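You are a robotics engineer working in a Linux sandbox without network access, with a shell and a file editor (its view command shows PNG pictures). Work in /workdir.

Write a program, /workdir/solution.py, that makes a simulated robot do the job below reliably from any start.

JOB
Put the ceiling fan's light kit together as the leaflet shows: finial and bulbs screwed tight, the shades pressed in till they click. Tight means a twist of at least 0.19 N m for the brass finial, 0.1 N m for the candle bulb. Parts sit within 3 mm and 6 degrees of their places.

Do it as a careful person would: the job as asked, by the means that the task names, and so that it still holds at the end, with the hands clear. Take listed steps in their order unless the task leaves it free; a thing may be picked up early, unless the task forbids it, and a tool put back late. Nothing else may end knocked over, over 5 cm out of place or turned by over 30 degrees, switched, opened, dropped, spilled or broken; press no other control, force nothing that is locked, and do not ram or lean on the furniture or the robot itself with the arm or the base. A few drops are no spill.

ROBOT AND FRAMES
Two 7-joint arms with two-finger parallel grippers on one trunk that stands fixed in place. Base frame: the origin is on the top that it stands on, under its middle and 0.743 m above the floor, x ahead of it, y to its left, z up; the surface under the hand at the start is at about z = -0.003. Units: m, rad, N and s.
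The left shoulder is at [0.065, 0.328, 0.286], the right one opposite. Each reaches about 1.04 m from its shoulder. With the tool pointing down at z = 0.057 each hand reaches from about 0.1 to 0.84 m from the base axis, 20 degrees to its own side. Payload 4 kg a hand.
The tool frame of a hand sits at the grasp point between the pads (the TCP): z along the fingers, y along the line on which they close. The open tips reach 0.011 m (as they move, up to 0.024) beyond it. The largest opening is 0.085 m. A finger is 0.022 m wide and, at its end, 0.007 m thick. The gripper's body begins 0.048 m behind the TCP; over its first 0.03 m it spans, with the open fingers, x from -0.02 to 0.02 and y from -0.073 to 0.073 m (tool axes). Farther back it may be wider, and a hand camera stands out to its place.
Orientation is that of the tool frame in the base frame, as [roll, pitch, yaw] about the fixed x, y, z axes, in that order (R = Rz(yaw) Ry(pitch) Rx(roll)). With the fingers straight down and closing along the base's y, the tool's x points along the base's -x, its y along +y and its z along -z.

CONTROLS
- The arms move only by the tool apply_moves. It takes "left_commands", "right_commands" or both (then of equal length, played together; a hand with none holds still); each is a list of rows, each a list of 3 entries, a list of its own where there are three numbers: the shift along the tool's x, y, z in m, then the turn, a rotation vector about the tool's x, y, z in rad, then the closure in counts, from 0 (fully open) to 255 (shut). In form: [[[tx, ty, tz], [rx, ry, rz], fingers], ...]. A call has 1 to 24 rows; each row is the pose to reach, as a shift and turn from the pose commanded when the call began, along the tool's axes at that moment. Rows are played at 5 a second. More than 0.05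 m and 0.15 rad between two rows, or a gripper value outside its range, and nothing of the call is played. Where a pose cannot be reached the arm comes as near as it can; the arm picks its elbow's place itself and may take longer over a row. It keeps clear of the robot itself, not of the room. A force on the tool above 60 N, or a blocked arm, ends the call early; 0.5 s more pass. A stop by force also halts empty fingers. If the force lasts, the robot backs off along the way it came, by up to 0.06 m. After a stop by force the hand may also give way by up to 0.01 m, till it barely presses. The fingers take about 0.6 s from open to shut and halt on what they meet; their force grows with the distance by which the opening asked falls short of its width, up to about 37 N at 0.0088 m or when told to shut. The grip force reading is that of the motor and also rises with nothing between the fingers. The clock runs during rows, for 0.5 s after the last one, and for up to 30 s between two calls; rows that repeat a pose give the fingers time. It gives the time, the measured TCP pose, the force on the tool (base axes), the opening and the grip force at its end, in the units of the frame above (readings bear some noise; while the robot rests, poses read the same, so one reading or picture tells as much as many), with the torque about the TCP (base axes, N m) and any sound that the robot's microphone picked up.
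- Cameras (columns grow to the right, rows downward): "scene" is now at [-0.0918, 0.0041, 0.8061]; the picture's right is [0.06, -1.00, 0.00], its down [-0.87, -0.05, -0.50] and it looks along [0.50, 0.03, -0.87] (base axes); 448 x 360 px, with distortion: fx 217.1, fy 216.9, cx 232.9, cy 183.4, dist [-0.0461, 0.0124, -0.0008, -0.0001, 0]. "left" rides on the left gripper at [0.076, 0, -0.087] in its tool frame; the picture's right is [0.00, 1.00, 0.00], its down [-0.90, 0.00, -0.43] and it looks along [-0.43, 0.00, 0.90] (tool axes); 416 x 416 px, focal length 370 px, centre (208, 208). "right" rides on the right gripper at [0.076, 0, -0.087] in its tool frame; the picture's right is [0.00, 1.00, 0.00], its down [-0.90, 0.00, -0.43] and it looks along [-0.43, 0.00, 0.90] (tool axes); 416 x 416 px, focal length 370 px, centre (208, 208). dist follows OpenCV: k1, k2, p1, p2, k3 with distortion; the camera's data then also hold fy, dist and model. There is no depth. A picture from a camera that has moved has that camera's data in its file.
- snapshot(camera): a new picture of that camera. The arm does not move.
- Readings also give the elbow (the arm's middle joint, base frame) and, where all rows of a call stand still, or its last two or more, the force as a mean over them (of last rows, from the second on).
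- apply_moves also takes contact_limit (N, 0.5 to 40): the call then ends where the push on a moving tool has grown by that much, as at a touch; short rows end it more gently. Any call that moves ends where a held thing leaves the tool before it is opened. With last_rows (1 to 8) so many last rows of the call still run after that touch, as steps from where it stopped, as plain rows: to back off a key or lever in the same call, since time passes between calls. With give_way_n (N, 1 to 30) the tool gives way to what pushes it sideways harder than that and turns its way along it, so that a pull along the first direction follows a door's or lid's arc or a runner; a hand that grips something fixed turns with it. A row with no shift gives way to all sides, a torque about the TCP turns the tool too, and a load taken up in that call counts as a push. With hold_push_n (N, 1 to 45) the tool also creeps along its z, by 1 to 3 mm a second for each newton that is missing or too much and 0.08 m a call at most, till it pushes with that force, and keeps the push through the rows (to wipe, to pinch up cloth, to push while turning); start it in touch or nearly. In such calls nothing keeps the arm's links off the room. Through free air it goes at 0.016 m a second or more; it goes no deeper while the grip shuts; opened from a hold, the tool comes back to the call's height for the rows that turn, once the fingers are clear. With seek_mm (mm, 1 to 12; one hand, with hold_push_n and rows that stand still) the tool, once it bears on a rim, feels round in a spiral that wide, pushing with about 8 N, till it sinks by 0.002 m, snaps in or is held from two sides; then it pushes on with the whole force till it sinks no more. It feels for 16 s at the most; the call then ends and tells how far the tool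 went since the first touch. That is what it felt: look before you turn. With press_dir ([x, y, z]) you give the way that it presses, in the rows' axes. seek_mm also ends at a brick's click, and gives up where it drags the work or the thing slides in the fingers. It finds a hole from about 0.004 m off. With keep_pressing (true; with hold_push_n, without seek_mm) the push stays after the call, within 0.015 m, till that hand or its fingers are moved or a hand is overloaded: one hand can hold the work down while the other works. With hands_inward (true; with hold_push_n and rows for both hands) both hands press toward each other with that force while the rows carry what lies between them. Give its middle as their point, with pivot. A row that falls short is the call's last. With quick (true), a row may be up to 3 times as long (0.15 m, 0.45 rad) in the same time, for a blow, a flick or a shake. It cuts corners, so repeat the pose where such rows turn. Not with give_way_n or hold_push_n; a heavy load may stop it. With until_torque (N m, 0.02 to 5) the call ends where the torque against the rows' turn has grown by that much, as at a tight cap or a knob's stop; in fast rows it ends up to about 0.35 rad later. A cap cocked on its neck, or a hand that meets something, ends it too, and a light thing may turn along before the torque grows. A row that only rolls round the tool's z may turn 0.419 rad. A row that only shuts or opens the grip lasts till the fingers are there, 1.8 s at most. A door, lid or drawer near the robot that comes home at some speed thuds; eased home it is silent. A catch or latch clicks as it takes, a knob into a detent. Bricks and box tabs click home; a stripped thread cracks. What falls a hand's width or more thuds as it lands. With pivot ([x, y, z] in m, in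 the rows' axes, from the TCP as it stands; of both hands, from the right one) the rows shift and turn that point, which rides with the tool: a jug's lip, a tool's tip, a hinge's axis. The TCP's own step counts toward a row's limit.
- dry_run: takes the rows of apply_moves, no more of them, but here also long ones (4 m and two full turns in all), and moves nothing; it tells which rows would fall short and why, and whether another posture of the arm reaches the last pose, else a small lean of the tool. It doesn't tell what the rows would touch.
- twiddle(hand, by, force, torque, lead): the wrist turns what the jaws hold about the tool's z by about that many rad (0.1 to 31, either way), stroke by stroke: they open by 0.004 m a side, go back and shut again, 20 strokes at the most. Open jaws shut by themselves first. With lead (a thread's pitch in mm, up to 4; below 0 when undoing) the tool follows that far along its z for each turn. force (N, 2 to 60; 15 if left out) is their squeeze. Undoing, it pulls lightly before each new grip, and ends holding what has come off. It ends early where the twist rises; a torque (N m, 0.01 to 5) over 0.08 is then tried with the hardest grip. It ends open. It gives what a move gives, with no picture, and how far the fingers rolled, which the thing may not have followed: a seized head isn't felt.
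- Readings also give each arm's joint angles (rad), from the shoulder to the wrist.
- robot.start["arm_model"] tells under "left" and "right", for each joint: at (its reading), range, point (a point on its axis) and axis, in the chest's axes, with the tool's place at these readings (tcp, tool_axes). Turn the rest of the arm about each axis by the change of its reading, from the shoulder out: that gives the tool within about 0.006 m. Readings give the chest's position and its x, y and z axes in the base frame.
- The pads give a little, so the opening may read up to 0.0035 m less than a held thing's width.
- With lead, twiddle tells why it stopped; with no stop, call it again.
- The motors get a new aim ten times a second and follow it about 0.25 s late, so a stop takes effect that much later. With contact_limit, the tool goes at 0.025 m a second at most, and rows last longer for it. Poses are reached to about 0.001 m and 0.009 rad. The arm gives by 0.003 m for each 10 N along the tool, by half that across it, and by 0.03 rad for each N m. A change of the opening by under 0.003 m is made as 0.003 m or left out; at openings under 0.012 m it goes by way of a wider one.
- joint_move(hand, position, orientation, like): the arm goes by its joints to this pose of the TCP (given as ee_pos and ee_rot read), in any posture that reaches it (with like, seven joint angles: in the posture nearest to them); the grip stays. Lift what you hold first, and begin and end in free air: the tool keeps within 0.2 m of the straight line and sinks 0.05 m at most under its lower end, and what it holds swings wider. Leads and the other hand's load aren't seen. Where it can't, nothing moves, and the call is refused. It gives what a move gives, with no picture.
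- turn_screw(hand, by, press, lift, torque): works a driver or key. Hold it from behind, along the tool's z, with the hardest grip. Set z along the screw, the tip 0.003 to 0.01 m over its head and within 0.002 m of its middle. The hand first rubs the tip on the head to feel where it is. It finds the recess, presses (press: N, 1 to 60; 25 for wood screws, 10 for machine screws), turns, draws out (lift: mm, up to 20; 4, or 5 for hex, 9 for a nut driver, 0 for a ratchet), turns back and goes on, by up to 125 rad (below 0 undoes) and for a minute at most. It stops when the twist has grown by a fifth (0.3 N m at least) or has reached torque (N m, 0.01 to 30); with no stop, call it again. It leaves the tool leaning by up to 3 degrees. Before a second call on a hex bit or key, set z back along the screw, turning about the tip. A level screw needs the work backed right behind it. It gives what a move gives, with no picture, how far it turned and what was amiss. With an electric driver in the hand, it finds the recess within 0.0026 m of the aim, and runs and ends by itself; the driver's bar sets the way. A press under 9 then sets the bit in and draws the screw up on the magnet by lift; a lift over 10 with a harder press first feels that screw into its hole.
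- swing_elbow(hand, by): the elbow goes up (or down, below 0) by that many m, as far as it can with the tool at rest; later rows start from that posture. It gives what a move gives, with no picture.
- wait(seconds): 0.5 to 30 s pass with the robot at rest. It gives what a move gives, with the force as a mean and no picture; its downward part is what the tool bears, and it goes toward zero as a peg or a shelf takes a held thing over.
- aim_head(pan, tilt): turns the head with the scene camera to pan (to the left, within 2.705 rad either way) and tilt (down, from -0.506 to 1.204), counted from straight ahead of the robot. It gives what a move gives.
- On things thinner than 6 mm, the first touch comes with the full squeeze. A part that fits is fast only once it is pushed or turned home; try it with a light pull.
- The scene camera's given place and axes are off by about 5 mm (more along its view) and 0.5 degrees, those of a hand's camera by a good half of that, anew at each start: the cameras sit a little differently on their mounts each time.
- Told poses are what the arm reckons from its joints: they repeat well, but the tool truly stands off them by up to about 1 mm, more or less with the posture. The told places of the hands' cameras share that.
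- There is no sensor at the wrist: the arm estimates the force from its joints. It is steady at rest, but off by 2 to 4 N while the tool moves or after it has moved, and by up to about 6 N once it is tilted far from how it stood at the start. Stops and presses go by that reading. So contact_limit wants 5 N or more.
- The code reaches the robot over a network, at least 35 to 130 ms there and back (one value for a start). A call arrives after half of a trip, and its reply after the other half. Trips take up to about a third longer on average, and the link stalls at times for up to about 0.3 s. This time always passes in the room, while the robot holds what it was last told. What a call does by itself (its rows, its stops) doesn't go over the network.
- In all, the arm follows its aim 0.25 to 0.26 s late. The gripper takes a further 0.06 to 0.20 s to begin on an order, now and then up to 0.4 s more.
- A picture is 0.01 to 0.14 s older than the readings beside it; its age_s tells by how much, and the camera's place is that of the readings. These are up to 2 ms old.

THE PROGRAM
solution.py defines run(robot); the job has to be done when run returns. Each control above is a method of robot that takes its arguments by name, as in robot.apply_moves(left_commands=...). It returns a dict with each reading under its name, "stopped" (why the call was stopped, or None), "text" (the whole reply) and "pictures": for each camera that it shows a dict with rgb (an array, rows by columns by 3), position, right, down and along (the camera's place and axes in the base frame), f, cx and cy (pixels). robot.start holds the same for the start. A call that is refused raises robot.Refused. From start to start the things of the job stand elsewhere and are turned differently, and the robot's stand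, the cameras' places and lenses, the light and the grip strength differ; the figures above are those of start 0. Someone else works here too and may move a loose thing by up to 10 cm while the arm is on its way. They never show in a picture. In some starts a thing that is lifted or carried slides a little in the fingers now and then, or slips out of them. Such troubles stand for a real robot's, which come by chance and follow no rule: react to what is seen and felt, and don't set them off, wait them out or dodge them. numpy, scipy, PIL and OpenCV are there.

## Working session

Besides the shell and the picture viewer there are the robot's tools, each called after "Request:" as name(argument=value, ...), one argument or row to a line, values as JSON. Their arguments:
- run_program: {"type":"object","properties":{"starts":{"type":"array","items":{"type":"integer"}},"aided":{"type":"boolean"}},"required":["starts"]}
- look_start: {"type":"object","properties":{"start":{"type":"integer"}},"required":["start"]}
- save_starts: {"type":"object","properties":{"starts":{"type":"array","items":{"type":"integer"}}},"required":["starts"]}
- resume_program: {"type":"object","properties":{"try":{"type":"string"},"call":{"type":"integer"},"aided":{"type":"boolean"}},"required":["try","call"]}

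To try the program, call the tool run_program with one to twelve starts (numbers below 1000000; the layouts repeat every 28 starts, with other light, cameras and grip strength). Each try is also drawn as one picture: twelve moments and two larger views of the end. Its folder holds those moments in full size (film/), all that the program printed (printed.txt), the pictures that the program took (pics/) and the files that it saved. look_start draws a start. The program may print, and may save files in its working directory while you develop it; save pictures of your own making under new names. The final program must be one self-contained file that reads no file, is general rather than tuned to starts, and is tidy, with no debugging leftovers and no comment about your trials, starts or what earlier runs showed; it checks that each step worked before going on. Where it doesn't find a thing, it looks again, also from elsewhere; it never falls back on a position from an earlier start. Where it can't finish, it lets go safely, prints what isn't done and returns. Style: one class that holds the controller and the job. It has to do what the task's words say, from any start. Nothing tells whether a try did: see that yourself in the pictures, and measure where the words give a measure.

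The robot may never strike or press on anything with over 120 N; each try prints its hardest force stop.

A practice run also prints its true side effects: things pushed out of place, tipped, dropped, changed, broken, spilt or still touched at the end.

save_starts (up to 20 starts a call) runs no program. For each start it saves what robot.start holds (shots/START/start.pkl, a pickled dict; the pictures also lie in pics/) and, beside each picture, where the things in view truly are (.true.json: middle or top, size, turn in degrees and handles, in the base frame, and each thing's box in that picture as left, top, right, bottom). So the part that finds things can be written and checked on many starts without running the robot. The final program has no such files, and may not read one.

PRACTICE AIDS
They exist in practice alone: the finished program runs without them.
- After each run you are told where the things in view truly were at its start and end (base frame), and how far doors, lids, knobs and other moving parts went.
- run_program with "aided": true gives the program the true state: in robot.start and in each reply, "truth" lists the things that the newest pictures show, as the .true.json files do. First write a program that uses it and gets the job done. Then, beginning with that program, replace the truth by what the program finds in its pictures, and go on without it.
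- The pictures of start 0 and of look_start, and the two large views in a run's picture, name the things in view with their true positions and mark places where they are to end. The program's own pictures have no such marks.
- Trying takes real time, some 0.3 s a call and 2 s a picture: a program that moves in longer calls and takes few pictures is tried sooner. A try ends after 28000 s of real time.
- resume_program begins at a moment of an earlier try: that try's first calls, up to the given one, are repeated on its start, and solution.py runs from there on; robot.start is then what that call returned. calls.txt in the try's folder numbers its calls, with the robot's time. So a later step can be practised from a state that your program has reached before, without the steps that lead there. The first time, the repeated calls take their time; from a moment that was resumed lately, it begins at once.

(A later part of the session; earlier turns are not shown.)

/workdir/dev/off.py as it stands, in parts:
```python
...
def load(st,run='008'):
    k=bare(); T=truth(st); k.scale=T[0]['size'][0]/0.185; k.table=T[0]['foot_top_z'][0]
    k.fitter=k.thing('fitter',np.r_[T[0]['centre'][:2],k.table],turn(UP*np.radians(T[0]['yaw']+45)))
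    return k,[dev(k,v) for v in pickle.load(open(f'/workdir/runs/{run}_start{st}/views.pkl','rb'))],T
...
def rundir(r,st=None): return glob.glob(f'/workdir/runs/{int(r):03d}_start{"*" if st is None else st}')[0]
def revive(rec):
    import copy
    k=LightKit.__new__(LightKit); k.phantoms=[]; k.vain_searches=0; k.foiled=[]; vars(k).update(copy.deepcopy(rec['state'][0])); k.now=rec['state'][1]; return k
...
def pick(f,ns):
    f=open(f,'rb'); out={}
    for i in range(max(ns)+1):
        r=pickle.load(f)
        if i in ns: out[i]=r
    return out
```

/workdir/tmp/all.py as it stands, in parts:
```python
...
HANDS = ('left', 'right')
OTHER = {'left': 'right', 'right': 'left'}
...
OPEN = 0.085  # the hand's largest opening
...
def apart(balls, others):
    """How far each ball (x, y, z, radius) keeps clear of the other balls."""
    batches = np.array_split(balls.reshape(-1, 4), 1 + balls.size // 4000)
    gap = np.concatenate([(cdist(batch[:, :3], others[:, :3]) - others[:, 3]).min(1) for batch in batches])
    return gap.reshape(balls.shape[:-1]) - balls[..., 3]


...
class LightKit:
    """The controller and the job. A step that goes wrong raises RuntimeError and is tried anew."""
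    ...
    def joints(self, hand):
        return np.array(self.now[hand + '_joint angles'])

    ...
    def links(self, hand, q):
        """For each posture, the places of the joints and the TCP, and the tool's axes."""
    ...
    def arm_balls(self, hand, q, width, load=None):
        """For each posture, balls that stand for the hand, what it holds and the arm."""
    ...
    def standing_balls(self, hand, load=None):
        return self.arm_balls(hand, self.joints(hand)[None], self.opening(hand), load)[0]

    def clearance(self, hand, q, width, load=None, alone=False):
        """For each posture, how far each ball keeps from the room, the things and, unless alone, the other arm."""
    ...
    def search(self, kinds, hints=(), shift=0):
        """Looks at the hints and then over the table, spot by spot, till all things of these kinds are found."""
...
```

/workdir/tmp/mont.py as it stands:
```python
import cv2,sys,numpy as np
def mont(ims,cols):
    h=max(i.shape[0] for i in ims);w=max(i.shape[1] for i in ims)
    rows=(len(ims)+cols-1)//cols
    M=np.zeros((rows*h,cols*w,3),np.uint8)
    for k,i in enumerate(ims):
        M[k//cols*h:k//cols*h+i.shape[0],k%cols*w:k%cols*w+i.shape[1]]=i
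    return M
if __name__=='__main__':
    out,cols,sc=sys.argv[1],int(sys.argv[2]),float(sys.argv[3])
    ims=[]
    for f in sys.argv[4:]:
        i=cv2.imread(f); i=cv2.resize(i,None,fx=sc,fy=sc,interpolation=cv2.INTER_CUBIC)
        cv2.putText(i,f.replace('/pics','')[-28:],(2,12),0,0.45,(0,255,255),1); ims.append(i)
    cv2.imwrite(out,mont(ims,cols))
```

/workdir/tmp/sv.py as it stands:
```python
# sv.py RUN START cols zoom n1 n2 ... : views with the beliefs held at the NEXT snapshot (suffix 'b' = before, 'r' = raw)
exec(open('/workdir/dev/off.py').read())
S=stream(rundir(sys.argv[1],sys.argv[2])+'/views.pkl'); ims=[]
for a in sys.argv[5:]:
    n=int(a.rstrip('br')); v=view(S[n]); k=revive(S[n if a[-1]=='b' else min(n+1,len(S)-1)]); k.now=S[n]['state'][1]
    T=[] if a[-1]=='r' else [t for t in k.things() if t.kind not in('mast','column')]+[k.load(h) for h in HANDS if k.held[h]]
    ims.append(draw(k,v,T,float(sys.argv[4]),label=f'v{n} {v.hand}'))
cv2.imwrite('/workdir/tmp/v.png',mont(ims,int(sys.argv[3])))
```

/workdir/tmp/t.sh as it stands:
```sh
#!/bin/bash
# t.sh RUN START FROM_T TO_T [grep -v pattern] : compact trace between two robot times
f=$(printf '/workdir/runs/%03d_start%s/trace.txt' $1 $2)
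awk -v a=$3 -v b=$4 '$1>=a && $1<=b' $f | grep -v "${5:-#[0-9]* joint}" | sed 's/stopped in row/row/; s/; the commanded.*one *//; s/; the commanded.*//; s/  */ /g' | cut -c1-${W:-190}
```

```bash
cd /workdir && W=170 tmp/t.sh 53 76 1197 1330 '#[0-9]* joint\| off \|snap\|fitter <\|refit' | head -30; echo; for f in runs/04[6-9]_*/trace.txt runs/05*/trace.txt; do awk -v f=$f '/ joint /{for(i=1;i<=NF;i++) if($i=="dq" && $(i+1)>0.3) print f, $0}' $f; done | sed 's/  */ /g' | cut -c1-190; echo; cat runs/04[6-9]_*/trace.txt runs/05*/trace.txt | grep -c ' joint '; cat runs/04[6-9]_*/trace.txt runs/05*/trace.txt | grep '!call' | sed 's/.*!call//' | cut -c1-120 | sort | uniq -c; ls -d runs/04[6-9]_* runs/05* | wc -l
```

```text
1197.0 123 #484 apply l [0.7237, 0.2535, 0.0828] F[0.7, 4.4, 4.2] M-0.28 w0.0 rows2 
1197.0 123 !fetch RuntimeError('the shade is not between the fingers')
1197.0 123 >take_stock
1197.0 123 >withdraw
1197.0 123 >let_go left 0.0100
1198.2 123 #485 apply l [0.7237, 0.2535, 0.0827] F[0.7, 4.5, 4.2] M-0.28 w0.0099 rows2 
1199.5 123 #486 apply l [0.7126, 0.2628, 0.1411] F[2.0, 2.2, 1.7] M-0.27 w0.0099 rows4 
1206.7 123 #489 apply l [0.5453, 0.1771, 0.3566] F[0.3, 2.7, 2.1] M-0.29 w0.0853 rows2 
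1215.5 124 STEP at call 493 scale 0.995 table -0.0043
1215.5 124 plans <shade [0.8979 0.0509 0.042 ] [-0. 0. 1.] 0.73> 12 [plan(18.3 left direct=True z=[ 0.47 -0.27 -0.84] lean=33)]
1215.5 125 plans <shade [0.935 0.2211 0.0437] [-0. 0. 1.] 0.77> 8 [plan(18.9 left direct=True z=[ 0.53 -0.14 -0.84] lean=33)]
1215.5 125 plans <shade [ 0.7285 -0.0583 0.0276] [-0.17 -0.97 0.16] 0.66> 19 [plan(15.3 right direct=True z=[ 0.03 0.56 -0.83] lean=47)]
1215.5 125 >fetch <shade [0.935 0.2211 0.0437] [-0. 0. 1.] 0.77>
1215.5 125 plans <shade [0.935 0.2211 0.0437] [-0. 0. 1.] 0.77> 8 [plan(18.4 left direct=True z=[ 0.54 -0. -0.84] lean=33)]
1227.1 127 found no shade
1227.1 128 plans <shade [0.9353 0.2203 0.0432] [0. 0. 1.] 0.79> 8 [plan(19.3 left direct=True z=[ 0.54 -0. -0.84] lean=33)]
1232.2 128 #499 apply l [0.8886, 0.2747, 0.1338] F[1.0, 3.2, 1.5] M-0.46 w0.0201 rows2 
1244.2 128 #503 apply l [0.8915, 0.2561, 0.1211] F[1.8, 2.1, 0.5] M-0.26 w0.0201 rows1 
1246.7 128 #504 apply l [0.9155, 0.2565, 0.0818] F[1.0, 2.9, 1.6] M-0.31 w0.0201 rows10 
1248.1 128 #505 apply l [0.9154, 0.2565, 0.082] F[1.8, 2.6, -0.3] M-0.29 w0.0065 rows2 
1249.9 128 #506 apply l [0.9156, 0.2563, 0.142] F[0.7, 2.8, -1.4] M-0.41 w0.0065 rows6 
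1249.9 128 >set_in left
1249.9 128 !call Refused('it found no way there; nothing moved')
1249.9 128 !call Refused('it found no way there; nothing moved')
1257.8 128 !call Refused('it found no way there; nothing moved')
1281.3 129 #513 apply r [0.4251, -0.109, 0.2704] F[-0.5, 0.5, 1.3] M0.03 w0.0853 rows2 
1282.4 129 #515 apply l [0.6132, 0.1133, 0.2275] F[1.4, 1.7, 1.3] M-0.17 w0.0065 rows1 
1306.0 133 measure_load left [v110 v111 v112] -> <shade [0.5743 0.1035 0.1884] [0.04 0. 1. ] 0.80>
1309.0 133 #524 apply l [0.6116, 0.113, 0.2206] F[1.1, 1.6, 1.7] M-0.22 w0.0065 rows1 
1309.8 133 #525 apply l [0.6118, 0.1123, 0.2154] F[0.8, 2.4, 2.0] M-0.15 w0.0065 rows1 

runs/046_start86/trace.txt 1586.2 136 #605 joint r [0.5475, -0.1261, 0.4847] dq 0.31 q[ 0.41 -0.03 0.29 1.74 -0.77 0.75 -1.92] 
runs/049_start43/trace.txt 1310.1 131 #489 joint r [0.4731, -0.3928, 0.4636] dq 0.32 q[-0.33 0.02 -0.32 1.41 0.2 1.38 -0.02] 
runs/052_start110/trace.txt 893.6 196 #272 joint r [0.7949, -0.2567, 0.0934] dq 0.59 q[-0.15 1. 0.04 1.29 -1.22 0.75 0.99] stopped (right hand): the held thing left the tool; the commanded p
runs/053_start194/trace.txt 260.6 82 #85 joint l [0.4421, -0.0017, 0.348] dq 3.32 q[ 1.71 0.93 0.56 2.17 -1.44 -1.45 -1.25] 
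runs/053_start194/trace.txt 265.3 82 #87 joint l [0.3622, -0.1783, 0.0704] dq 0.71 q[ 1.51 0.84 0.39 2.12 -0.36 -0.56 -0.32] stopped (left hand): the force on the tool passed its limit at 65

10535
    112  Refused('it found no way there; nothing moved')
47
```

```bash
cd /workdir && W=170 tmp/t.sh 53 76 1330 1800 '#[0-9]\| off \|snap\|fitter <\|refit\|gauge\|has_dr\|let_go' | head -30; python3 tmp/sv.py 53 76 3 1.2 102r 103r 104r; cat runs/04[6-9]_*/trace.txt runs/05*/trace.txt | awk '/ joint /{for(i=1;i<=NF;i++) if($i=="dq") h[int($(i+1)*20)]++} END{for(k=0;k<12;k++) print k/20, h[k]}'
```

```text
1347.4 135 STEP at call 546 scale 0.995 table -0.0043
1347.4 135 plans <shade [0.8979 0.0509 0.042 ] [-0. 0. 1.] 0.73> 11 [plan(18.8 left direct=True z=[ 0.54 -0.07 -0.84] lean=33)]
1347.4 135 plans <shade [ 0.7285 -0.0583 0.0276] [-0.17 -0.97 0.16] 0.66> 19 [plan(14.9 right direct=True z=[ 0.03 0.56 -0.83] lean=47)]
1347.4 135 >fetch <shade [0.8979 0.0509 0.042 ] [-0. 0. 1.] 0.73>
1347.4 136 plans <shade [0.8979 0.0509 0.042 ] [-0. 0. 1.] 0.73> 11 [plan(18.9 left direct=True z=[ 0.47 -0.27 -0.84] lean=33)]
1358.5 138 found no shade
1358.5 138 plans <shade [0.8973 0.0483 0.0425] [0. 0. 1.] 0.78> 12 [plan(18.7 left direct=True z=[ 0.54 -0.07 -0.84] lean=33)]
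1374.3 139 >set_in left
1424.1 146 measure_load left [v120 v121 v122] -> <shade [ 0.6013 -0.0247 0.1894] [0.03 0.01 1. ] 0.77>
1437.0 147 STEP at call 581 scale 0.995 table -0.0043
1437.0 147 >press shade 3
1461.1 148 STEP at call 595 scale 0.995 table -0.0043
1461.1 148 >fetch <shade [ 0.7285 -0.0583 0.0276] [-0.17 -0.97 0.16] 0.66>
1461.1 148 plans <shade [ 0.7285 -0.0583 0.0276] [-0.17 -0.97 0.16] 0.66> 13 [plan(14.9 right direct=True z=[ 0.03 0.56 -0.83] lean=47)]
1476.0 151 found no shade
1476.0 151 plans <shade [ 0.7277 -0.0576 0.0284] [-0.16 -0.97 0.17] 0.71> 12 [plan(15.8 right direct=True z=[ 0.02 0.56 -0.83] lean=47)]
1495.1 151 >set_in right
1522.7 156 measure_load right [v130 v131 v132] -> <shade [0.4411 0.0763 0.1909] [-0.01 0.04 1. ] 0.79>
1536.0 157 STEP at call 630 scale 0.995 table -0.0043
1536.0 157 >press shade 1
1571.7 164 STEP at call 645 scale 0.995 table -0.0043
1571.7 164 >search [shade] [[ 0.7351 -0.0176 0.0213] [0.8972 0.0484 0.0008]] [ 0.0211 -0.0201]
1584.0 167 found <shade [0.7949 0.1905 0.0425] [-0. 0. 1.] 0.84>
1592.0 167 >fetch <shade [0.7949 0.1905 0.0425] [-0. 0. 1.] 0.84>
1592.0 168 plans <shade [0.7949 0.1905 0.0425] [-0. 0. 1.] 0.84> 10 [plan(20.2 left direct=True z=[ 0.21 -0.12 -0.97] lean=14)]
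1603.0 169 plans <shade [0.7954 0.1906 0.0429] [0. 0. 1.] 0.81> 10 [plan(21.2 left direct=True z=[ 0.22 0.09 -0.97] lean=14)]
1615.1 169 >set_in left
1650.3 178 measure_load left [v142 v143 v144] -> <shade [ 0.4687 -0.0526 0.1886] [0. 0. 1.] 0.69>
1664.0 180 STEP at call 686 scale 0.995 table -0.0043
1664.0 180 >press shade 2
0 8934
0.05 1380
0.1 169
0.15 30
0.2 10
0.25 7
0.3 2
0.35 
0.4 
0.45 
0.5 
0.55 1
```

View /workdir/tmp/v.png

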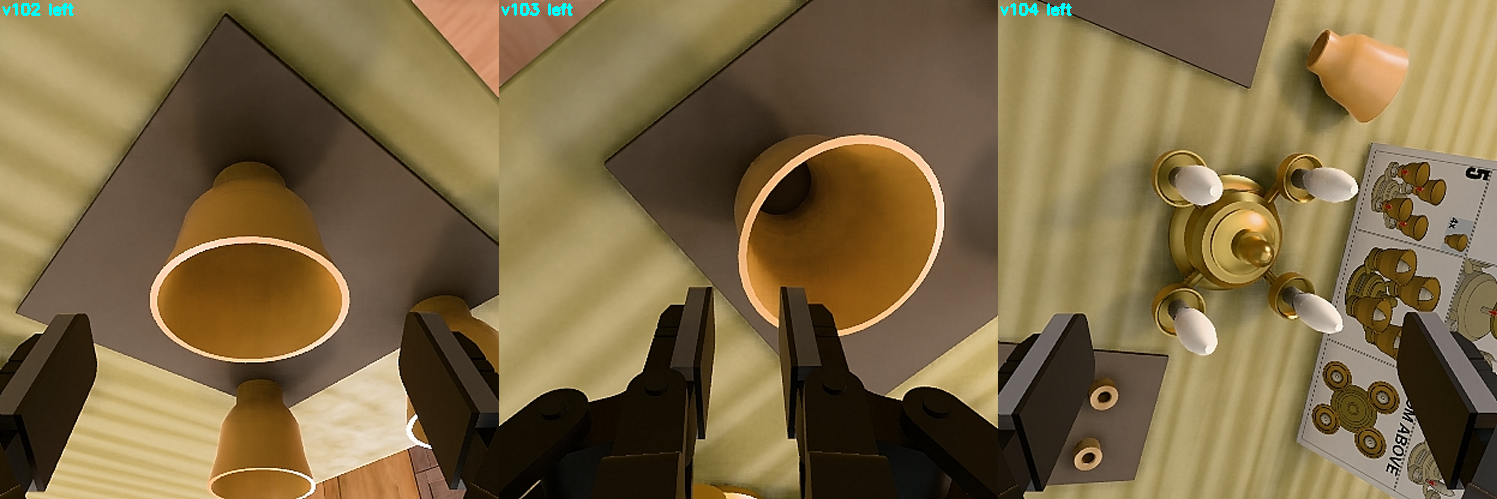

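```bash
cd /workdir && sed -n 78,92p runs/053_start194/calls.txt | cut -c1-400; cat > tmp/o4.py <<'EOF'
exec(open('/workdir/dev/off.py').read())
S=pick(rundir(53,194)+'/views.pkl',[20,21]); k=revive(S[20]); k2=revive(S[21])
tr=k2.trail['left'][len(k.trail['left']):]
k.now['right_joint angles']=np.array(__import__('re').search(r'\[(.*?)\]',[l for l in open(rundir(53,194)+'/joints.txt') if l.startswith('80 ')][0]).group(1).split(),float)
print(k.arms['left'].ranges.T)
for q in tr:
    g=k.clearance('left',q[None],OPEN)[0]; j,R=k.links('left',q[None])
    b=k.arm_balls('left',q[None],OPEN)[0]
    print(q,'tcp',j[0,7],'elbow',j[0,3],'wrist',j[0,5],'z',R[0][:,2],'gap %.3f'%g.min(), 'other %.3f'%apart(b,k.standing_balls('right')).min())
EOF
python3 tmp/o4.py
```

```text
78 235.0 s joint_move
79 235.1 s snapshot
80 237.2 s apply_moves
81 241.6 s joint_move
82 245.8 s joint_move
83 247.5 s joint_move
84 249.2 s joint_move
85 260.6 s joint_move
86 263.9 s joint_move
87 265.3 s joint_move
88 266.7 s apply_moves
89 268.2 s apply_moves
90 271.4 s joint_move
91 274.2 s joint_move
92 277.1 s joint_move
[[-3.0543 -2.1991 -3.0543  0.0349 -3.0543 -2.042  -3.0543]
 [ 3.0543  2.1991  3.0543  2.5307  3.0543  2.042   3.0543]]
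[ 0.4406  0.186  -0.0026  1.3944 -0.0986  1.7585 -0.4815] tcp [0.3461 0.1596 0.3942] elbow [0.1327 0.3015 0.6992] wrist [0.4138 0.1609 0.6962] z [-0.2187 -0.0037 -0.9758] gap 0.025 other 0.188
[ 1.3157  0.8592 -0.0006  2.1513  1.8125  1.8695  1.9705] tcp [ 0.4423 -0.0022  0.3482] elbow [0.1456 0.0229 0.5605] wrist [ 0.1497 -0.0184  0.2488] z [0.9456 0.0515 0.3212] gap 0.025 other 0.085
[1.2595 1.188  0.     2.1943 2.127  1.6373 1.9601] tcp [ 0.4554 -0.0454  0.1187] elbow [ 0.1846 -0.0401  0.4428] wrist [0.1557 0.0294 0.1376] z [ 0.9682 -0.2426 -0.0611] gap 0.025 other 0.082
[ 0.0619  0.0109  0.154   1.5186 -0.0849  0.7528  0.0043] tcp [0.6143 0.3613 0.5182] elbow [0.0659 0.335  0.7065] wrist [0.3792 0.3574 0.7194] z [ 0.7594  0.013  -0.6505] gap 0.025 other 0.329
[-0.55  -0.1    0.     1.5    0.     1.6   -0.286] tcp [0.3262 0.4916 0.4514] elbow [0.0214 0.3125 0.7044] wrist [0.2889 0.4689 0.7578] z [ 0.1202  0.0737 -0.99  ] gap 0.025 other 0.456
[ 0.1187  0.2114  0.      1.8523 -0.9911  0.778   0.9305] tcp [0.5381 0.0887 0.3394] elbow [0.1483 0.3247 0.6971] wrist [0.4226 0.2855 0.5484] z [ 0.3728 -0.6358 -0.6758] gap 0.025 other 0.090
```

```bash
cd /workdir && cat > tmp/o5.py <<'EOF'
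exec(open('/workdir/dev/off.py').read())
import re
rows=[]
for d in sorted(glob.glob('runs/04[6-9]_*')+glob.glob('runs/05*')):
    st=sorted(glob.glob(d+'/state*.pkl'),key=lambda f:int(f.split('state')[-1][:-4]))
    if not st: continue
    s=pickle.load(open(st[-1],'rb')); k=LightKit.__new__(LightKit); vars(k).update(s)
    T=open(d+'/trace.txt').read()
    if '>get_ready' not in T: continue
    for h in HANDS:
        Q=np.array([m.split() for m in re.findall(r' joint %s .*? q\[(.*?)\]'%h[0],T)],float)
        tr=np.array(k.trail[h]); miss=np.abs(tr[:,None]-Q).max(2).min(1)
        j,R=k.links(h,tr)
        fore=np.linspace(j[:,3],j[:,5],8,axis=1); hand=np.linspace(j[:,5],j[:,7],8,axis=1)
        for i in range(len(tr)): rows.append((np.hypot(*fore[i,:,:2].T).min(),np.hypot(*hand[i,:,:2].T).min(),miss[i],d[5:],h,tr[i],j[i,3],j[i,5],j[i,7]))
print(len(rows))
for r in sorted(rows,key=lambda r:min(r[:2]))[:25]: print('%.3f %.3f miss %.2f'%r[:3],r[3],r[4][0],*[np.round(x,2) for x in r[5:]])
print()
for r in rows:
    if r[2]>0.35: print('%.3f %.3f miss %.2f'%r[:3],r[3],r[4][0],*[np.round(x,2) for x in r[5:]])
EOF
python3 tmp/o5.py
```

```text
9476
0.092 0.131 miss 0.03 052_start55 r [ 1.48  0.58 -0.    1.91  0.45  0.57 -0.11] [ 0.09 -0.1   0.64] [0.1  0.09 0.39] [0.17 0.12 0.09]
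0.092 0.128 miss 0.01 046_start64 r [ 1.48  0.47 -0.    1.88  0.88  1.2   0.84] [ 0.08 -0.14  0.66] [0.1  0.08 0.44] [0.31 0.01 0.23]
0.093 0.121 miss 0.01 052_start110 r [ 1.47  0.25 -0.    1.53  0.03  1.43  0.41] [ 0.08 -0.23  0.69] [0.1  0.08 0.63] [0.11 0.06 0.32]
0.093 0.121 miss 0.01 052_start110 r [ 1.47  0.25 -0.    1.53  0.03  1.43  0.41] [ 0.08 -0.23  0.69] [0.1  0.08 0.63] [0.11 0.06 0.32]
0.096 0.166 miss 0.05 052_start110 l [1.47 0.54 0.   1.71 0.09 0.86 1.93] [0.09 0.12 0.65] [ 0.11 -0.13  0.45] [ 0.13 -0.14  0.14]
0.099 0.116 miss 0.02 049_start25 r [ 1.45  0.28 -0.    1.84  0.78  0.87  0.  ] [ 0.08 -0.22  0.69] [0.1  0.05 0.53] [0.28 0.12 0.28]
0.101 0.176 miss 0.04 049_start25 r [ 1.46  0.67 -0.    1.75  0.57  0.67  1.49] [ 0.1  -0.07  0.61] [0.11 0.14 0.38] [0.22 0.16 0.09]
0.102 0.117 miss 0.01 046_start43 r [ 1.45  0.53 -0.    2.05  0.35  0.62  1.2 ] [ 0.09 -0.12  0.65] [0.11 0.05 0.38] [0.17 0.03 0.08]
0.103 0.137 miss 0.04 046_start69 r [ 1.44  0.46 -0.    1.88  1.04  1.    1.01] [ 0.09 -0.15  0.66] [0.11 0.08 0.45] [0.34 0.08 0.24]
0.104 0.133 miss 0.01 046_start64 l [ 1.44  0.49  0.    1.93  1.06  1.04 -0.49] [0.09 0.13 0.66] [ 0.11 -0.07  0.42] [ 0.34 -0.05  0.22]
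0.106 0.106 miss 0.02 046_start69 l [1.43 0.43 0.   2.18 1.23 0.88 0.71] [0.09 0.16 0.67] [ 0.11 -0.    0.4 ] [0.33 0.   0.19]
0.106 0.119 miss 0.01 049_start43 r [ 1.43  0.52 -0.    2.06  0.34  0.6   1.23] [ 0.09 -0.12  0.65] [0.11 0.04 0.38] [0.17 0.03 0.08]
0.107 0.162 miss 0.02 049_start22 r [ 1.44  0.53 -0.    1.79  1.04  1.01  1.04] [ 0.09 -0.12  0.65] [0.12 0.11 0.44] [0.35 0.11 0.23]
0.327 0.107 miss 0.04 049_start25 r [ 0.48  0.31  0.02  2.22 -0.95  1.5  -0.99] [ 0.18 -0.27  0.69] [ 0.34 -0.19  0.43] [ 0.1  -0.03  0.31]
0.108 0.157 miss 0.01 049_start21 r [ 1.43  0.37 -0.    1.66  0.59  1.28  1.18] [ 0.09 -0.18  0.68] [0.12 0.1  0.54] [0.28 0.05 0.28]
0.108 0.122 miss 0.01 052_start45 l [1.43 0.52 0.   2.04 0.99 1.05 0.67] [0.09 0.12 0.65] [ 0.11 -0.05  0.39] [0.33 0.02 0.18]
0.108 0.124 miss 0.02 049_start21 r [ 1.43  0.32 -0.    1.91  1.11  0.83  1.27] [ 0.08 -0.2   0.68] [0.11 0.05 0.49] [0.33 0.12 0.28]
0.108 0.156 miss 0.04 052_start45 r [ 1.43  0.51 -0.    1.82  0.1   0.78  1.96] [ 0.09 -0.13  0.65] [0.12 0.1  0.44] [0.14 0.11 0.13]
0.109 0.145 miss 0.02 046_start86 r [ 1.43  0.47 -0.    1.87 -1.95 -0.79 -1.99] [ 0.09 -0.14  0.66] [0.12 0.08 0.44] [0.34 0.15 0.23]
0.109 0.144 miss 0.01 046_start86 r [ 1.43  0.39 -0.    1.8  -2.08 -0.86 -1.81] [ 0.09 -0.17  0.68] [0.12 0.08 0.49] [0.33 0.15 0.29]
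0.109 0.138 miss 0.02 053_start48 r [ 1.42  0.29 -0.    1.72  0.91  1.18  1.33] [ 0.08 -0.21  0.69] [0.12 0.07 0.55] [0.35 0.07 0.34]
0.110 0.126 miss 0.02 049_start21 r [ 1.42  0.41 -0.    1.98  1.25  0.77  1.07] [ 0.09 -0.16  0.67] [0.12 0.05 0.44] [0.33 0.12 0.23]
0.110 0.112 miss 0.01 046_start69 r [ 1.42  0.48 -0.    2.16  0.75  0.26  0.89] [ 0.1  -0.14  0.66] [0.11 0.01 0.38] [0.18 0.09 0.09]
0.110 0.125 miss 0.02 049_start21 r [ 1.42  0.23 -0.    1.78  0.95  0.95  1.52] [ 0.08 -0.23  0.7 ] [0.12 0.05 0.56] [0.33 0.12 0.35]
0.111 0.178 miss 0.04 049_start42 r [ 1.42  0.56 -0.    1.73  0.38  0.66  2.06] [ 0.1  -0.11  0.64] [0.13 0.12 0.44] [0.21 0.18 0.14]

0.467 0.697 miss 2.45 052_start110 r [ 0.3   1.04 -0.    0.92 -2.88 -1.06 -2.77] [ 0.41 -0.23  0.5 ] [ 0.68 -0.13  0.38] [ 0.75 -0.19  0.08]
0.147 0.151 miss 0.62 053_start194 l [ 1.32  0.86 -0.    2.15  1.81  1.87  1.97] [0.15 0.02 0.56] [ 0.15 -0.02  0.25] [ 0.44 -0.    0.35]
0.158 0.158 miss 0.72 053_start194 l [1.26 1.19 0.   2.19 2.13 1.64 1.96] [ 0.18 -0.04  0.44] [0.16 0.03 0.14] [ 0.46 -0.05  0.12]
```

```bash
cd /workdir && cat >> tmp/o5.py <<'EOF'
print('camera-forearm')
out=[]
for r in rows:
    j,R=k.links(r[4],r[5][None]); cam=j[0,7]+R[0]@np.array([0.076,0,-0.1])
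    fore=np.linspace(j[0,3],j[0,5],12)[:9]
    other=k.arms[OTHER[r[4]]].base
    out.append((np.linalg.norm(fore-cam,axis=1).min(),abs(r[5][5]),np.linalg.norm(j[0,5]-[0,0,0.286]),j[0,5,2],r))
for key,sg in((0,1),(1,-1),(2,1),(3,1)):
    print()
    for o in sorted(out,key=lambda o:sg*o[key])[:8]: r=o[-1]; print('%.3f %.2f %.3f %.3f'%o[:4],'miss %.2f'%r[2],r[3],r[4][0],np.round(r[5],2),np.round(r[7],2))
EOF
python3 tmp/o5.py | sed -n '/camera-forearm/,$p'
```

```text
camera-forearm

0.183 1.87 0.302 0.193 miss 0.03 049_start23 l [ 1.34  1.16  0.    1.38  1.1   1.87 -2.61] [ 0.19 -0.22  0.19]
0.183 1.92 0.401 0.368 miss 0.02 052_start151 r [ 0.66  0.6   0.01  1.97  0.18 -1.92 -0.67] [ 0.38 -0.08  0.37]
0.184 1.86 0.806 0.137 miss 0.01 049_start20 l [-0.15  1.36  0.    1.07 -1.11  1.86 -2.79] [0.67 0.42 0.14]
0.186 1.91 0.816 0.526 miss 0.00 053_start194 r [-0.06  0.86 -0.    0.83 -0.74  1.91 -2.44] [ 0.69 -0.37  0.53]
0.186 1.80 0.225 0.145 miss 0.00 052_start68 r [ 1.2   1.17 -0.    2.21 -0.43 -1.8  -0.1 ] [ 0.17 -0.04  0.14]
0.187 1.85 0.325 0.298 miss 0.04 046_start69 r [ 1.25  0.99 -0.    1.35  0.85  1.85 -2.55] [0.24 0.22 0.3 ]
0.187 1.89 0.149 0.324 miss 0.02 049_start42 r [ 1.31  0.63 -0.    2.22 -0.98 -1.89 -0.78] [ 0.14 -0.    0.32]
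0.187 1.87 0.788 0.167 miss 0.01 049_start25 l [-0.3   1.22  0.    1.35 -0.94  1.87 -2.62] [0.6  0.5  0.17]

0.232 1.94 0.699 0.654 miss 0.01 049_start24 r [ 0.05  0.59 -0.51  0.99  0.22  1.94  0.66] [ 0.57 -0.17  0.65]
0.233 1.93 0.338 0.353 miss 0.01 053_start110 r [ 0.95  0.71 -0.01  1.78  1.36  1.93  0.47] [0.33 0.05 0.35]
0.214 1.93 0.858 0.166 miss 0.05 049_start18 l [-0.36  1.32  0.    1.05 -1.07  1.93  1.51] [0.65 0.55 0.17]
0.215 1.93 0.532 0.656 miss 0.07 046_start32 r [ 0.48  0.02 -0.02  1.72  1.11  1.93  1.39] [ 0.34 -0.18  0.66]
0.231 1.93 0.520 0.758 miss 0.00 046_start35 r [ 1.05 -0.12  0.01  1.51 -0.04  1.93  0.76] [ 0.19 -0.1   0.76]
0.237 1.92 0.426 0.395 miss 0.01 052_start82 r [ 1.    0.88 -0.03  1.22  0.81  1.92 -0.04] [0.37 0.18 0.39]
0.238 1.92 0.619 0.313 miss 0.01 053_start179 l [-0.06  0.77  0.02  1.87 -0.34  1.92 -0.33] [0.5  0.36 0.31]
0.208 1.92 0.649 0.647 miss 0.06 053_start26 l [ 0.26  0.04  0.42  1.72 -0.64  1.92 -1.69] [0.39 0.38 0.65]

0.298 0.23 0.138 0.327 miss 0.02 049_start20 r [ 1.35  0.6   0.    2.3  -0.35 -0.23  0.28] [ 0.13 -0.03  0.33]
0.254 1.02 0.139 0.312 miss 0.07 046_start64 l [ 1.36  0.69  0.    2.14 -2.87 -1.02 -0.08] [ 0.13 -0.03  0.31]
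0.302 0.30 0.140 0.336 miss 0.02 046_start64 r [ 1.34  0.57 -0.    2.29 -1.22 -0.3  -1.59] [ 0.13 -0.02  0.34]
0.302 0.30 0.140 0.336 miss 0.02 046_start64 r [ 1.34  0.57 -0.    2.29 -1.22 -0.3  -1.59] [ 0.13 -0.02  0.34]
0.274 0.81 0.142 0.291 miss 0.01 053_start48 r [ 1.32  0.73 -0.    2.21 -0.52 -0.81 -0.87] [0.14 0.   0.29]
0.307 0.26 0.148 0.383 miss 0.01 046_start69 r [ 1.42  0.48 -0.    2.16  0.75  0.26  0.89] [0.11 0.01 0.38]
0.276 0.71 0.149 0.290 miss 0.03 046_start32 r [ 1.29  0.72 -0.    2.32  0.2  -0.71 -0.2 ] [ 0.14 -0.03  0.29]
0.283 1.09 0.149 0.290 miss 0.01 046_start43 l [ 1.33  0.75  0.    2.12  1.47  1.09 -0.92] [ 0.15 -0.03  0.29]

0.205 1.67 0.615 0.090 miss 0.05 046_start69 l [-0.46  1.32  0.    2.12  1.76 -1.67  0.29] [0.34 0.47 0.09]
0.231 1.55 0.692 0.111 miss 0.01 049_start23 l [-0.29  1.24  0.    1.74  1.8  -1.55 -1.13] [0.49 0.46 0.11]
0.230 1.50 0.634 0.116 miss 0.01 046_start32 l [-0.25  1.22  0.    1.94 -1.25  1.5  -2.15] [0.44 0.43 0.12]
0.248 1.40 0.571 0.119 miss 0.01 053_start34 l [-0.51  1.29  0.    2.3  -1.36  1.4  -1.73] [0.3  0.46 0.12]
0.232 1.49 0.658 0.120 miss 0.02 046_start65 l [-0.45  1.21  0.    1.97  2.08 -1.49  1.02] [0.4  0.49 0.12]
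0.233 1.49 0.673 0.121 miss 0.01 049_start43 l [-0.6   1.21  0.    2.   -1.22  1.49 -2.1 ] [0.37 0.54 0.12]
0.232 1.49 0.676 0.121 miss 0.02 046_start43 l [-0.59  1.21  0.    1.99 -1.23  1.49 -2.11] [0.37 0.54 0.12]
0.231 1.50 0.690 0.121 miss 0.01 053_start222 r [-0.64  1.21 -0.    1.96 -1.17  1.5  -2.14] [ 0.37 -0.56  0.12]
```

```bash
cd /workdir && grep 'fitter <\|>screw\|>press\|>set_in\|>fetch' runs/053_start222/trace.txt | sed 's/  */ /g' | cut -c1-110 | awk '{k=$3$6$7; print}' | sed -n 1,75p
```

```text
 161.3 75 >fetch <bulb [ 0.8431 -0.2599 0.014 ] [ 0.58 -0.81 0.09] 0.69>
 200.3 78 >fetch <cover [ 0.7292 -0.3156 0.0095] [0.01 0.03 1. ] 0.74>
 225.2 79 >set_in right
 235.7 80 fitter <fitter [ 0.5656 -0.0927 0.0417] [0.74 0.67 0. ] 0.65> [v20] [-0. 0. -0.1]
 273.8 86 fitter <fitter [ 0.5657 -0.0929 0.042 ] [0.74 0.67 0. ] 0.68> [v21 v22 v23] [-1.2 -0.4 -1. ] [ 0.1 -
 281.4 88 fitter <fitter [ 0.5654 -0.0932 0.0417] [0.74 0.67 0. ] 0.67> [v24] [ 0. 0. -0.1]
 285.1 88 fitter <fitter [ 0.5653 -0.0932 0.0417] [0.74 0.67 0. ] 0.66> [v25] [ 0. -0. -0.1]
 285.1 88 >fetch <finial [ 0.762 -0.1954 0.0102] [0.71 0.71 0.02] 0.67>
 323.7 92 >set_in right
 337.8 93 >fetch <finial [ 0.3556 -0.0031 0.004 ] [0.67 0.74 0. ] 0.00>
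 361.7 94 >set_in right
 378.8 94 fitter <fitter [ 0.5657 -0.0925 0.0411] [0.74 0.67 0. ] 0.62> [v32] [-0. -0. 0.1]
 392.9 97 fitter <fitter [ 0.5655 -0.0925 0.0424] [0.74 0.67 0. ] 0.62> [v33 v34 v35] [0.2 0.6 0.2] [-0.3 0.7 
 397.8 98 fitter <fitter [ 0.5662 -0.0933 0.0414] [0.74 0.67 0. ] 0.60> [v36] [-0. 0. -0.]
 400.9 99 fitter <fitter [ 0.5662 -0.0933 0.0414] [0.74 0.67 0. ] 0.61> [v37] [-0. -0. -0.]
 400.9 99 >screw finial None
 419.9 99 fitter <fitter [ 0.5651 -0.0916 0.0413] [0.75 0.67 0. ] 0.58> [v38] [ 0. -0. 0.]
 433.4 100 fitter <fitter [ 0.5648 -0.0927 0.0414] [0.75 0.67 0. ] 0.72> [v39] [ 0. 0. -0.]
 542.1 101 fitter <fitter [ 0.5652 -0.094 0.0416] [0.76 0.65 0. ] 0.67> [v40 v41] [ 0.4 -0. -0.2] [-0.4 0. 0.1
 542.1 103 >fetch <bulb [ 0.7365 -0.25 0.0436] [0.01 0.04 1. ] 0.66>
 571.5 107 >set_in right
 585.9 108 fitter <fitter [ 0.5654 -0.0948 0.0416] [0.76 0.65 0. ] 0.61> [v45] [-0. 0. -0.1]
 620.2 118 fitter <fitter [ 0.566 -0.0951 0.0416] [0.76 0.65 0. ] 0.61> [v46 v47 v48] [-0.2 -0. -0.1] [ 0.3 0.
 624.9 119 fitter <fitter [ 0.5658 -0.0961 0.0412] [0.76 0.65 0. ] 0.59> [v49] [0. 0. 0.]
 627.7 119 fitter <fitter [ 0.5659 -0.0959 0.0414] [0.76 0.65 0. ] 0.59> [v50] [-0. -0. 0.]
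 627.7 120 >screw bulb 3
 638.6 120 fitter <fitter [ 0.5666 -0.0942 0.041 ] [0.76 0.65 0. ] 0.63> [v51] [-0. -0. 0.1]
 648.5 120 fitter <fitter [ 0.5621 -0.0957 0.0417] [0.77 0.64 0. ] 0.73> [v52] [ 0. 0. -0.1]
 718.8 121 fitter <fitter [ 0.5611 -0.0959 0.0417] [0.8 0.6 0. ] 0.65> [v53 v54] [-0.2 -0.3 -0.1] [ 0.2 0.3 -0
 718.8 122 >fetch <bulb [ 0.7172 -0.1362 0.0141] [-0.87 0.48 0.07] 0.74>
 754.6 123 >set_in right
 766.4 124 fitter <fitter [ 0.5599 -0.0953 0.0415] [0.8 0.61 0. ] 0.63> [v58] [ 0. -0. -0.]
 783.8 127 fitter <fitter [ 0.5591 -0.0951 0.0423] [0.8 0.61 0. ] 0.62> [v59 v60 v61] [-0.3 0.5 0. ] [-0.5 -0.
 788.9 128 fitter <fitter [ 0.5605 -0.0952 0.0412] [0.79 0.61 0. ] 0.61> [v62] [-0. 0. 0.]
 792.2 128 fitter <fitter [ 0.5606 -0.0951 0.0412] [0.79 0.61 0. ] 0.61> [v63] [-0. -0. 0.]
 792.2 128 >screw bulb 2
 809.9 129 fitter <fitter [ 0.5587 -0.0955 0.0416] [0.79 0.61 0. ] 0.59> [v64] [ 0. 0. -0.1]
 823.0 129 fitter <fitter [ 0.5597 -0.0992 0.0417] [0.79 0.61 0. ] 0.68> [v65] [-0. 0. -0.1]
 896.5 130 fitter <fitter [ 0.5579 -0.1014 0.0426] [0.78 0.62 0. ] 0.65> [v66 v67] [-0.2 -0.8 -1.1] [0.2 0.8 0
 896.5 130 >fetch <bulb [0.3252 0.1475 0.0086] [ 0.3 0.95 -0. ] 0.00>
 920.2 132 >set_in right
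 941.5 133 fitter <fitter [ 0.5589 -0.1021 0.042 ] [0.78 0.62 0. ] 0.62> [v71] [-0. 0. -0.2]
 951.8 134 fitter <fitter [ 0.5592 -0.1016 0.0425] [0.78 0.62 0. ] 0.61> [v72 v73 v74] [ 0. -0. -0.1] [ 0.5 -0
 956.1 135 fitter <fitter [ 0.5588 -0.1018 0.0417] [0.78 0.62 0. ] 0.55> [v75] [ 0. 0. -0.1]
 959.1 135 fitter <fitter [ 0.5585 -0.1022 0.0416] [0.78 0.63 0. ] 0.54> [v76] [ 0. 0. -0.1]
 959.1 135 >screw bulb 0
 983.2 135 fitter <fitter [ 0.5601 -0.1015 0.0411] [0.78 0.62 0. ] 0.63> [v77] [-0. -0. 0.1]
 996.5 136 fitter <fitter [ 0.5533 -0.1026 0.0413] [0.8 0.6 0. ] 0.70> [v78] [0. 0. 0.]
1063.6 136 fitter <fitter [ 0.5492 -0.1024 0.0415] [0.83 0.55 0. ] 0.67> [v79 v80] [-0. 0.3 0.2] [ 0. -0.3 -0.
1063.6 136 >fetch <bulb [ 0.8138 -0.1376 0.0129] [-1. 0.03 0.03] 0.81>
1090.9 138 >set_in left
1107.5 138 fitter <fitter [ 0.5479 -0.1039 0.042 ] [0.84 0.55 0. ] 0.65> [v84] [ 0. 0. -0.2]
1123.0 140 fitter <fitter [ 0.5472 -0.1022 0.0421] [0.83 0.55 0. ] 0.64> [v85 v86 v87] [ 0.9 -0.5 -0.4] [0.1 0
1127.7 141 fitter <fitter [ 0.5471 -0.1025 0.0419] [0.83 0.56 0. ] 0.63> [v88] [ 0. 0. -0.1]
1130.7 141 fitter <fitter [ 0.5471 -0.1025 0.0419] [0.83 0.56 0. ] 0.62> [v89] [-0. 0. -0.1]
1130.7 141 >screw bulb 1
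1144.2 141 fitter <fitter [ 0.547 -0.1037 0.0416] [0.83 0.56 0. ] 0.59> [v90] [ 0. 0. -0.1]
1161.8 142 fitter <fitter [ 0.5473 -0.1073 0.0414] [0.83 0.56 0. ] 0.65> [v91] [-0. 0. -0.]
1245.9 143 fitter <fitter [ 0.5468 -0.1097 0.0421] [0.83 0.56 0. ] 0.59> [v92 v93] [-0.5 0.1 -0.4] [ 0.5 -0.1 
1245.9 146 >fetch <shade [ 0.321 -0.1512 0.0394] [0. 0. 1.] 0.82>
1276.4 149 >set_in right
1297.8 149 fitter <fitter [ 0.5484 -0.1104 0.0426] [0.83 0.56 0. ] 0.62> [v97] [-0. 0. -0.3]
1310.8 153 fitter <fitter [ 0.5479 -0.1124 0.0423] [0.83 0.56 0. ] 0.70> [v98 v99 v100] [ 0. 0.1 -0.2] [-0.5 -
1320.4 154 fitter <fitter [ 0.5496 -0.1135 0.0415] [0.84 0.55 0. ] 0.55> [v101] [-0. 0. -0.]
1323.5 154 fitter <fitter [ 0.5496 -0.1139 0.0415] [0.83 0.55 0. ] 0.58> [v102] [ 0. 0. -0.]
1323.5 155 >press shade 3
1333.0 155 fitter <fitter [ 0.5478 -0.1131 0.0419] [0.83 0.55 0. ] 0.71> [v103] [ 0. -0. -0.1]
1345.4 157 >fetch <shade [ 0.3126 -0.2845 0.04 ] [ 0. -0. 1.] 0.85>
1379.7 160 >set_in right
1392.3 160 fitter <fitter [ 0.5474 -0.1116 0.0424] [0.84 0.54 0. ] 0.62> [v107] [ 0. -0. -0.3]
1404.5 162 fitter <fitter [ 0.548 -0.1121 0.042 ] [0.84 0.54 0. ] 0.65> [v108 v109 v110] [-0.3 -0.3 -0.1] [-0.
1414.5 164 fitter <fitter [ 0.5483 -0.1118 0.0425] [0.84 0.54 0. ] 0.62> [v111] [-0. -0. -0.3]
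1417.5 164 fitter <fitter [ 0.5483 -0.112 0.0425] [0.84 0.54 0. ] 0.65> [v112] [-0. 0. -0.3]
1417.5 164 >press shade 0
1428.4 165 fitter <fitter [ 0.5483 -0.112 0.0418] [0.84 0.54 0. ] 0.70> [v113] [ 0. 0. -0.1]
```

```bash
cd /workdir && W=150 tmp/t.sh 53 222 975 1064 'zzz' | head -60; python3 tmp/sv.py 53 222 3 1.3 77 78b 78
```

```text
 978.3 135 #384 joint l [0.5325, -0.0123, 0.2464] dq 0.01 q[ 0.68 0.5 0.02 1.43 0.09 0.93 -0.09] 
 983.2 135 #385 joint l [0.4623, -0.0267, 0.0991] dq 0.02 q[ 0.94 0.63 -0.01 1.9 1.04 0.48 1.33] 
 983.2 135 snap left v77 [ 0.353 -0.021 0.137] [ 0.82 -0.04 -0.57]
 983.2 135 fitter <fitter [ 0.5601 -0.1015 0.0411] [0.78 0.62 0. ] 0.63> [v77] [-0. -0. 0.1]
 984.6 135 #387 apply l [0.4812, -0.0254, 0.0733] F[-0.2, 0.8, 0.8] M-0.24 w0.0653 rows2 
 984.6 135 off [0.6 0.6 0. ]
 986.4 135 #388 apply l [0.4959, -0.028, 0.0474] F[2.0, 2.1, 1.5] M-0.24 w0.0653 rows6 
 986.4 135 off [ 0.3 -1.1 0.1]
 988.4 135 #389 apply l [0.4946, -0.0273, 0.0476] F[2.2, 1.1, 2.6] M-0.5 w0.0529 rows2 
 989.4 135 #390 apply r [0.3265, -0.4918, 0.4514] F[-0.7, 1.2, -1.1] M0.06 w0.0461 rows2 
 996.5 135 #391 joint r [0.6317, -0.0405, 0.1706] dq 0.06 q[ 0.44 0.91 -0.06 0.86 0.05 1.36 2.47] 
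 996.5 135 hold_fitter 0 [ 0.6327 -0.0426 0.1109] 0.0458 -> right
 996.5 135 snap right v78 [ 0.556 -0.026 0.257] [ 0.42 -0.08 -0.9 ]
 996.5 136 fitter <fitter [ 0.5533 -0.1026 0.0413] [0.8 0.6 0. ] 0.70> [v78] [0. 0. 0.]
 997.7 136 #393 apply r [0.6294, -0.0462, 0.1408] F[-1.1, 0.7, 2.7] M0.15 w0.0461 rows2 
 997.7 136 off [ 0. -0.8 -0. ]
 999.7 136 #394 apply r [0.6302, -0.0455, 0.1112] F[-1.3, -0.3, 1.7] M-0.02 w0.0461 rows7 
 999.7 136 off [ 0.8 -0.1 0.7]
1008.1 136 #395 apply r [0.63, -0.0462, 0.1094] F[-1.0, -0.3, 4.5] M0.19 w0.032 rows20 
1009.3 136 #396 apply r [0.6299, -0.0458, 0.109] F[-0.9, 1.5, 0.5] M0.04 w0.0464 rows2 
1014.4 136 #397 apply r [0.6301, -0.0461, 0.1086] F[0.4, 1.0, 0.0] M0.05 w0.0464 rows14 
1021.2 136 #398 apply r [0.6299, -0.0471, 0.1064] F[-3.4, -2.9, 2.2] M-0.02 w0.0316 rows20 
1023.2 136 #399 apply r [0.6299, -0.0472, 0.1064] F[-2.1, 1.4, 0.5] M-0.08 w0.0464 rows2 
1028.5 136 #400 apply r [0.6303, -0.0454, 0.1074] F[-1.9, 0.3, 0.6] M0.06 w0.0464 rows14 
1034.3 136 #401 apply r [0.6296, -0.0477, 0.1063] F[-2.8, -3.7, 2.9] M0.2 w0.032 rows24 
1037.1 136 #402 apply r [0.6299, -0.0477, 0.1056] F[-1.9, -0.4, 0.0] M-0.02 w0.032 rows16 row 12 (right hand): the torque grew by the amount asked
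1038.3 136 #403 apply r [0.6298, -0.0467, 0.1057] F[-2.1, 1.2, 0.8] M0.11 w0.0464 rows2 
1042.9 136 #404 apply r [0.6298, -0.0466, 0.1055] F[-1.5, 0.3, 2.3] M0.2 w0.0464 rows12 
1044.8 136 #405 apply r [0.6297, -0.0513, 0.1057] F[-2.8, 2.5, 1.1] M0.24 w0.032 rows24 row 6 (right hand): the torque grew by the amount asked
1044.8 136 >let_go right 0.0458
1046.3 136 #406 apply r [0.6297, -0.0513, 0.1057] F[-1.5, 1.5, 0.5] M0.23 w0.0464 rows2 
1047.7 136 #407 apply r [0.6297, -0.05, 0.1656] F[-0.7, 1.0, 0.3] M0.11 w0.0464 rows4 
1047.7 136 >let_go left 0.0650
1048.9 136 #408 apply l [0.4944, -0.0241, 0.0465] F[1.3, 0.6, -0.2] M-0.19 w0.0656 rows2 
1050.4 136 #409 apply l [0.4638, -0.0229, 0.0981] F[2.3, 1.2, 0.1] M-0.17 w0.0656 rows5 
1050.4 136 off [-0.9 0.5 -0.5]
1054.2 136 #410 joint r [0.3261, -0.492, 0.4515] dq 0.08 q[-0.63 -0.1 -0.06 1.5 -0.01 1.6 1.94] 
1056.1 136 #411 joint l [0.5522, -0.0459, 0.1672] dq 0.03 q[ 0.84 0.64 -0.03 1.61 0.78 0.65 1.71] 
1057.3 136 #412 apply l [0.552, -0.0463, 0.1672] F[0.9, 2.0, 0.8] M-0.21 w0.0852 rows2 
1057.3 136 snap left v79 [ 0.44 -0.046 0.199] [ 0.85 -0. -0.52]
1063.6 136 #414 joint l [0.5763, -0.1182, 0.154] dq 0.04 q[ 1.06 1.2 0.04 0.62 0.79 1.56 -0.11] 
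1063.6 136 snap left v80 [ 0.57 -0.226 0.199] [ 0.26 0.81 -0.52]
1063.6 136 fitter <fitter [ 0.5492 -0.1024 0.0415] [0.83 0.55 0. ] 0.67> [v79 v80] [-0. 0.3 0.2] [ 0. -0.3 -0.3]
1063.6 136 gauge <bulb [ 0.6282 -0.0498 0.0859] [ 0.02 -0. 1. ] 0.67> 0 [v79 v80] -> True
1063.6 136 STEP at call 415 scale 1.011 table -0.0086
1063.6 136 >fetch <bulb [ 0.8138 -0.1376 0.0129] [-1. 0.03 0.03] 0.81>
1063.6 137 plans <bulb [ 0.8138 -0.1376 0.0129] [-1. 0.03 0.03] 0.81> 12 [plan(12.9 left direct=True z=[ 0.68 -0.02 -0.73] lean=45)]
```

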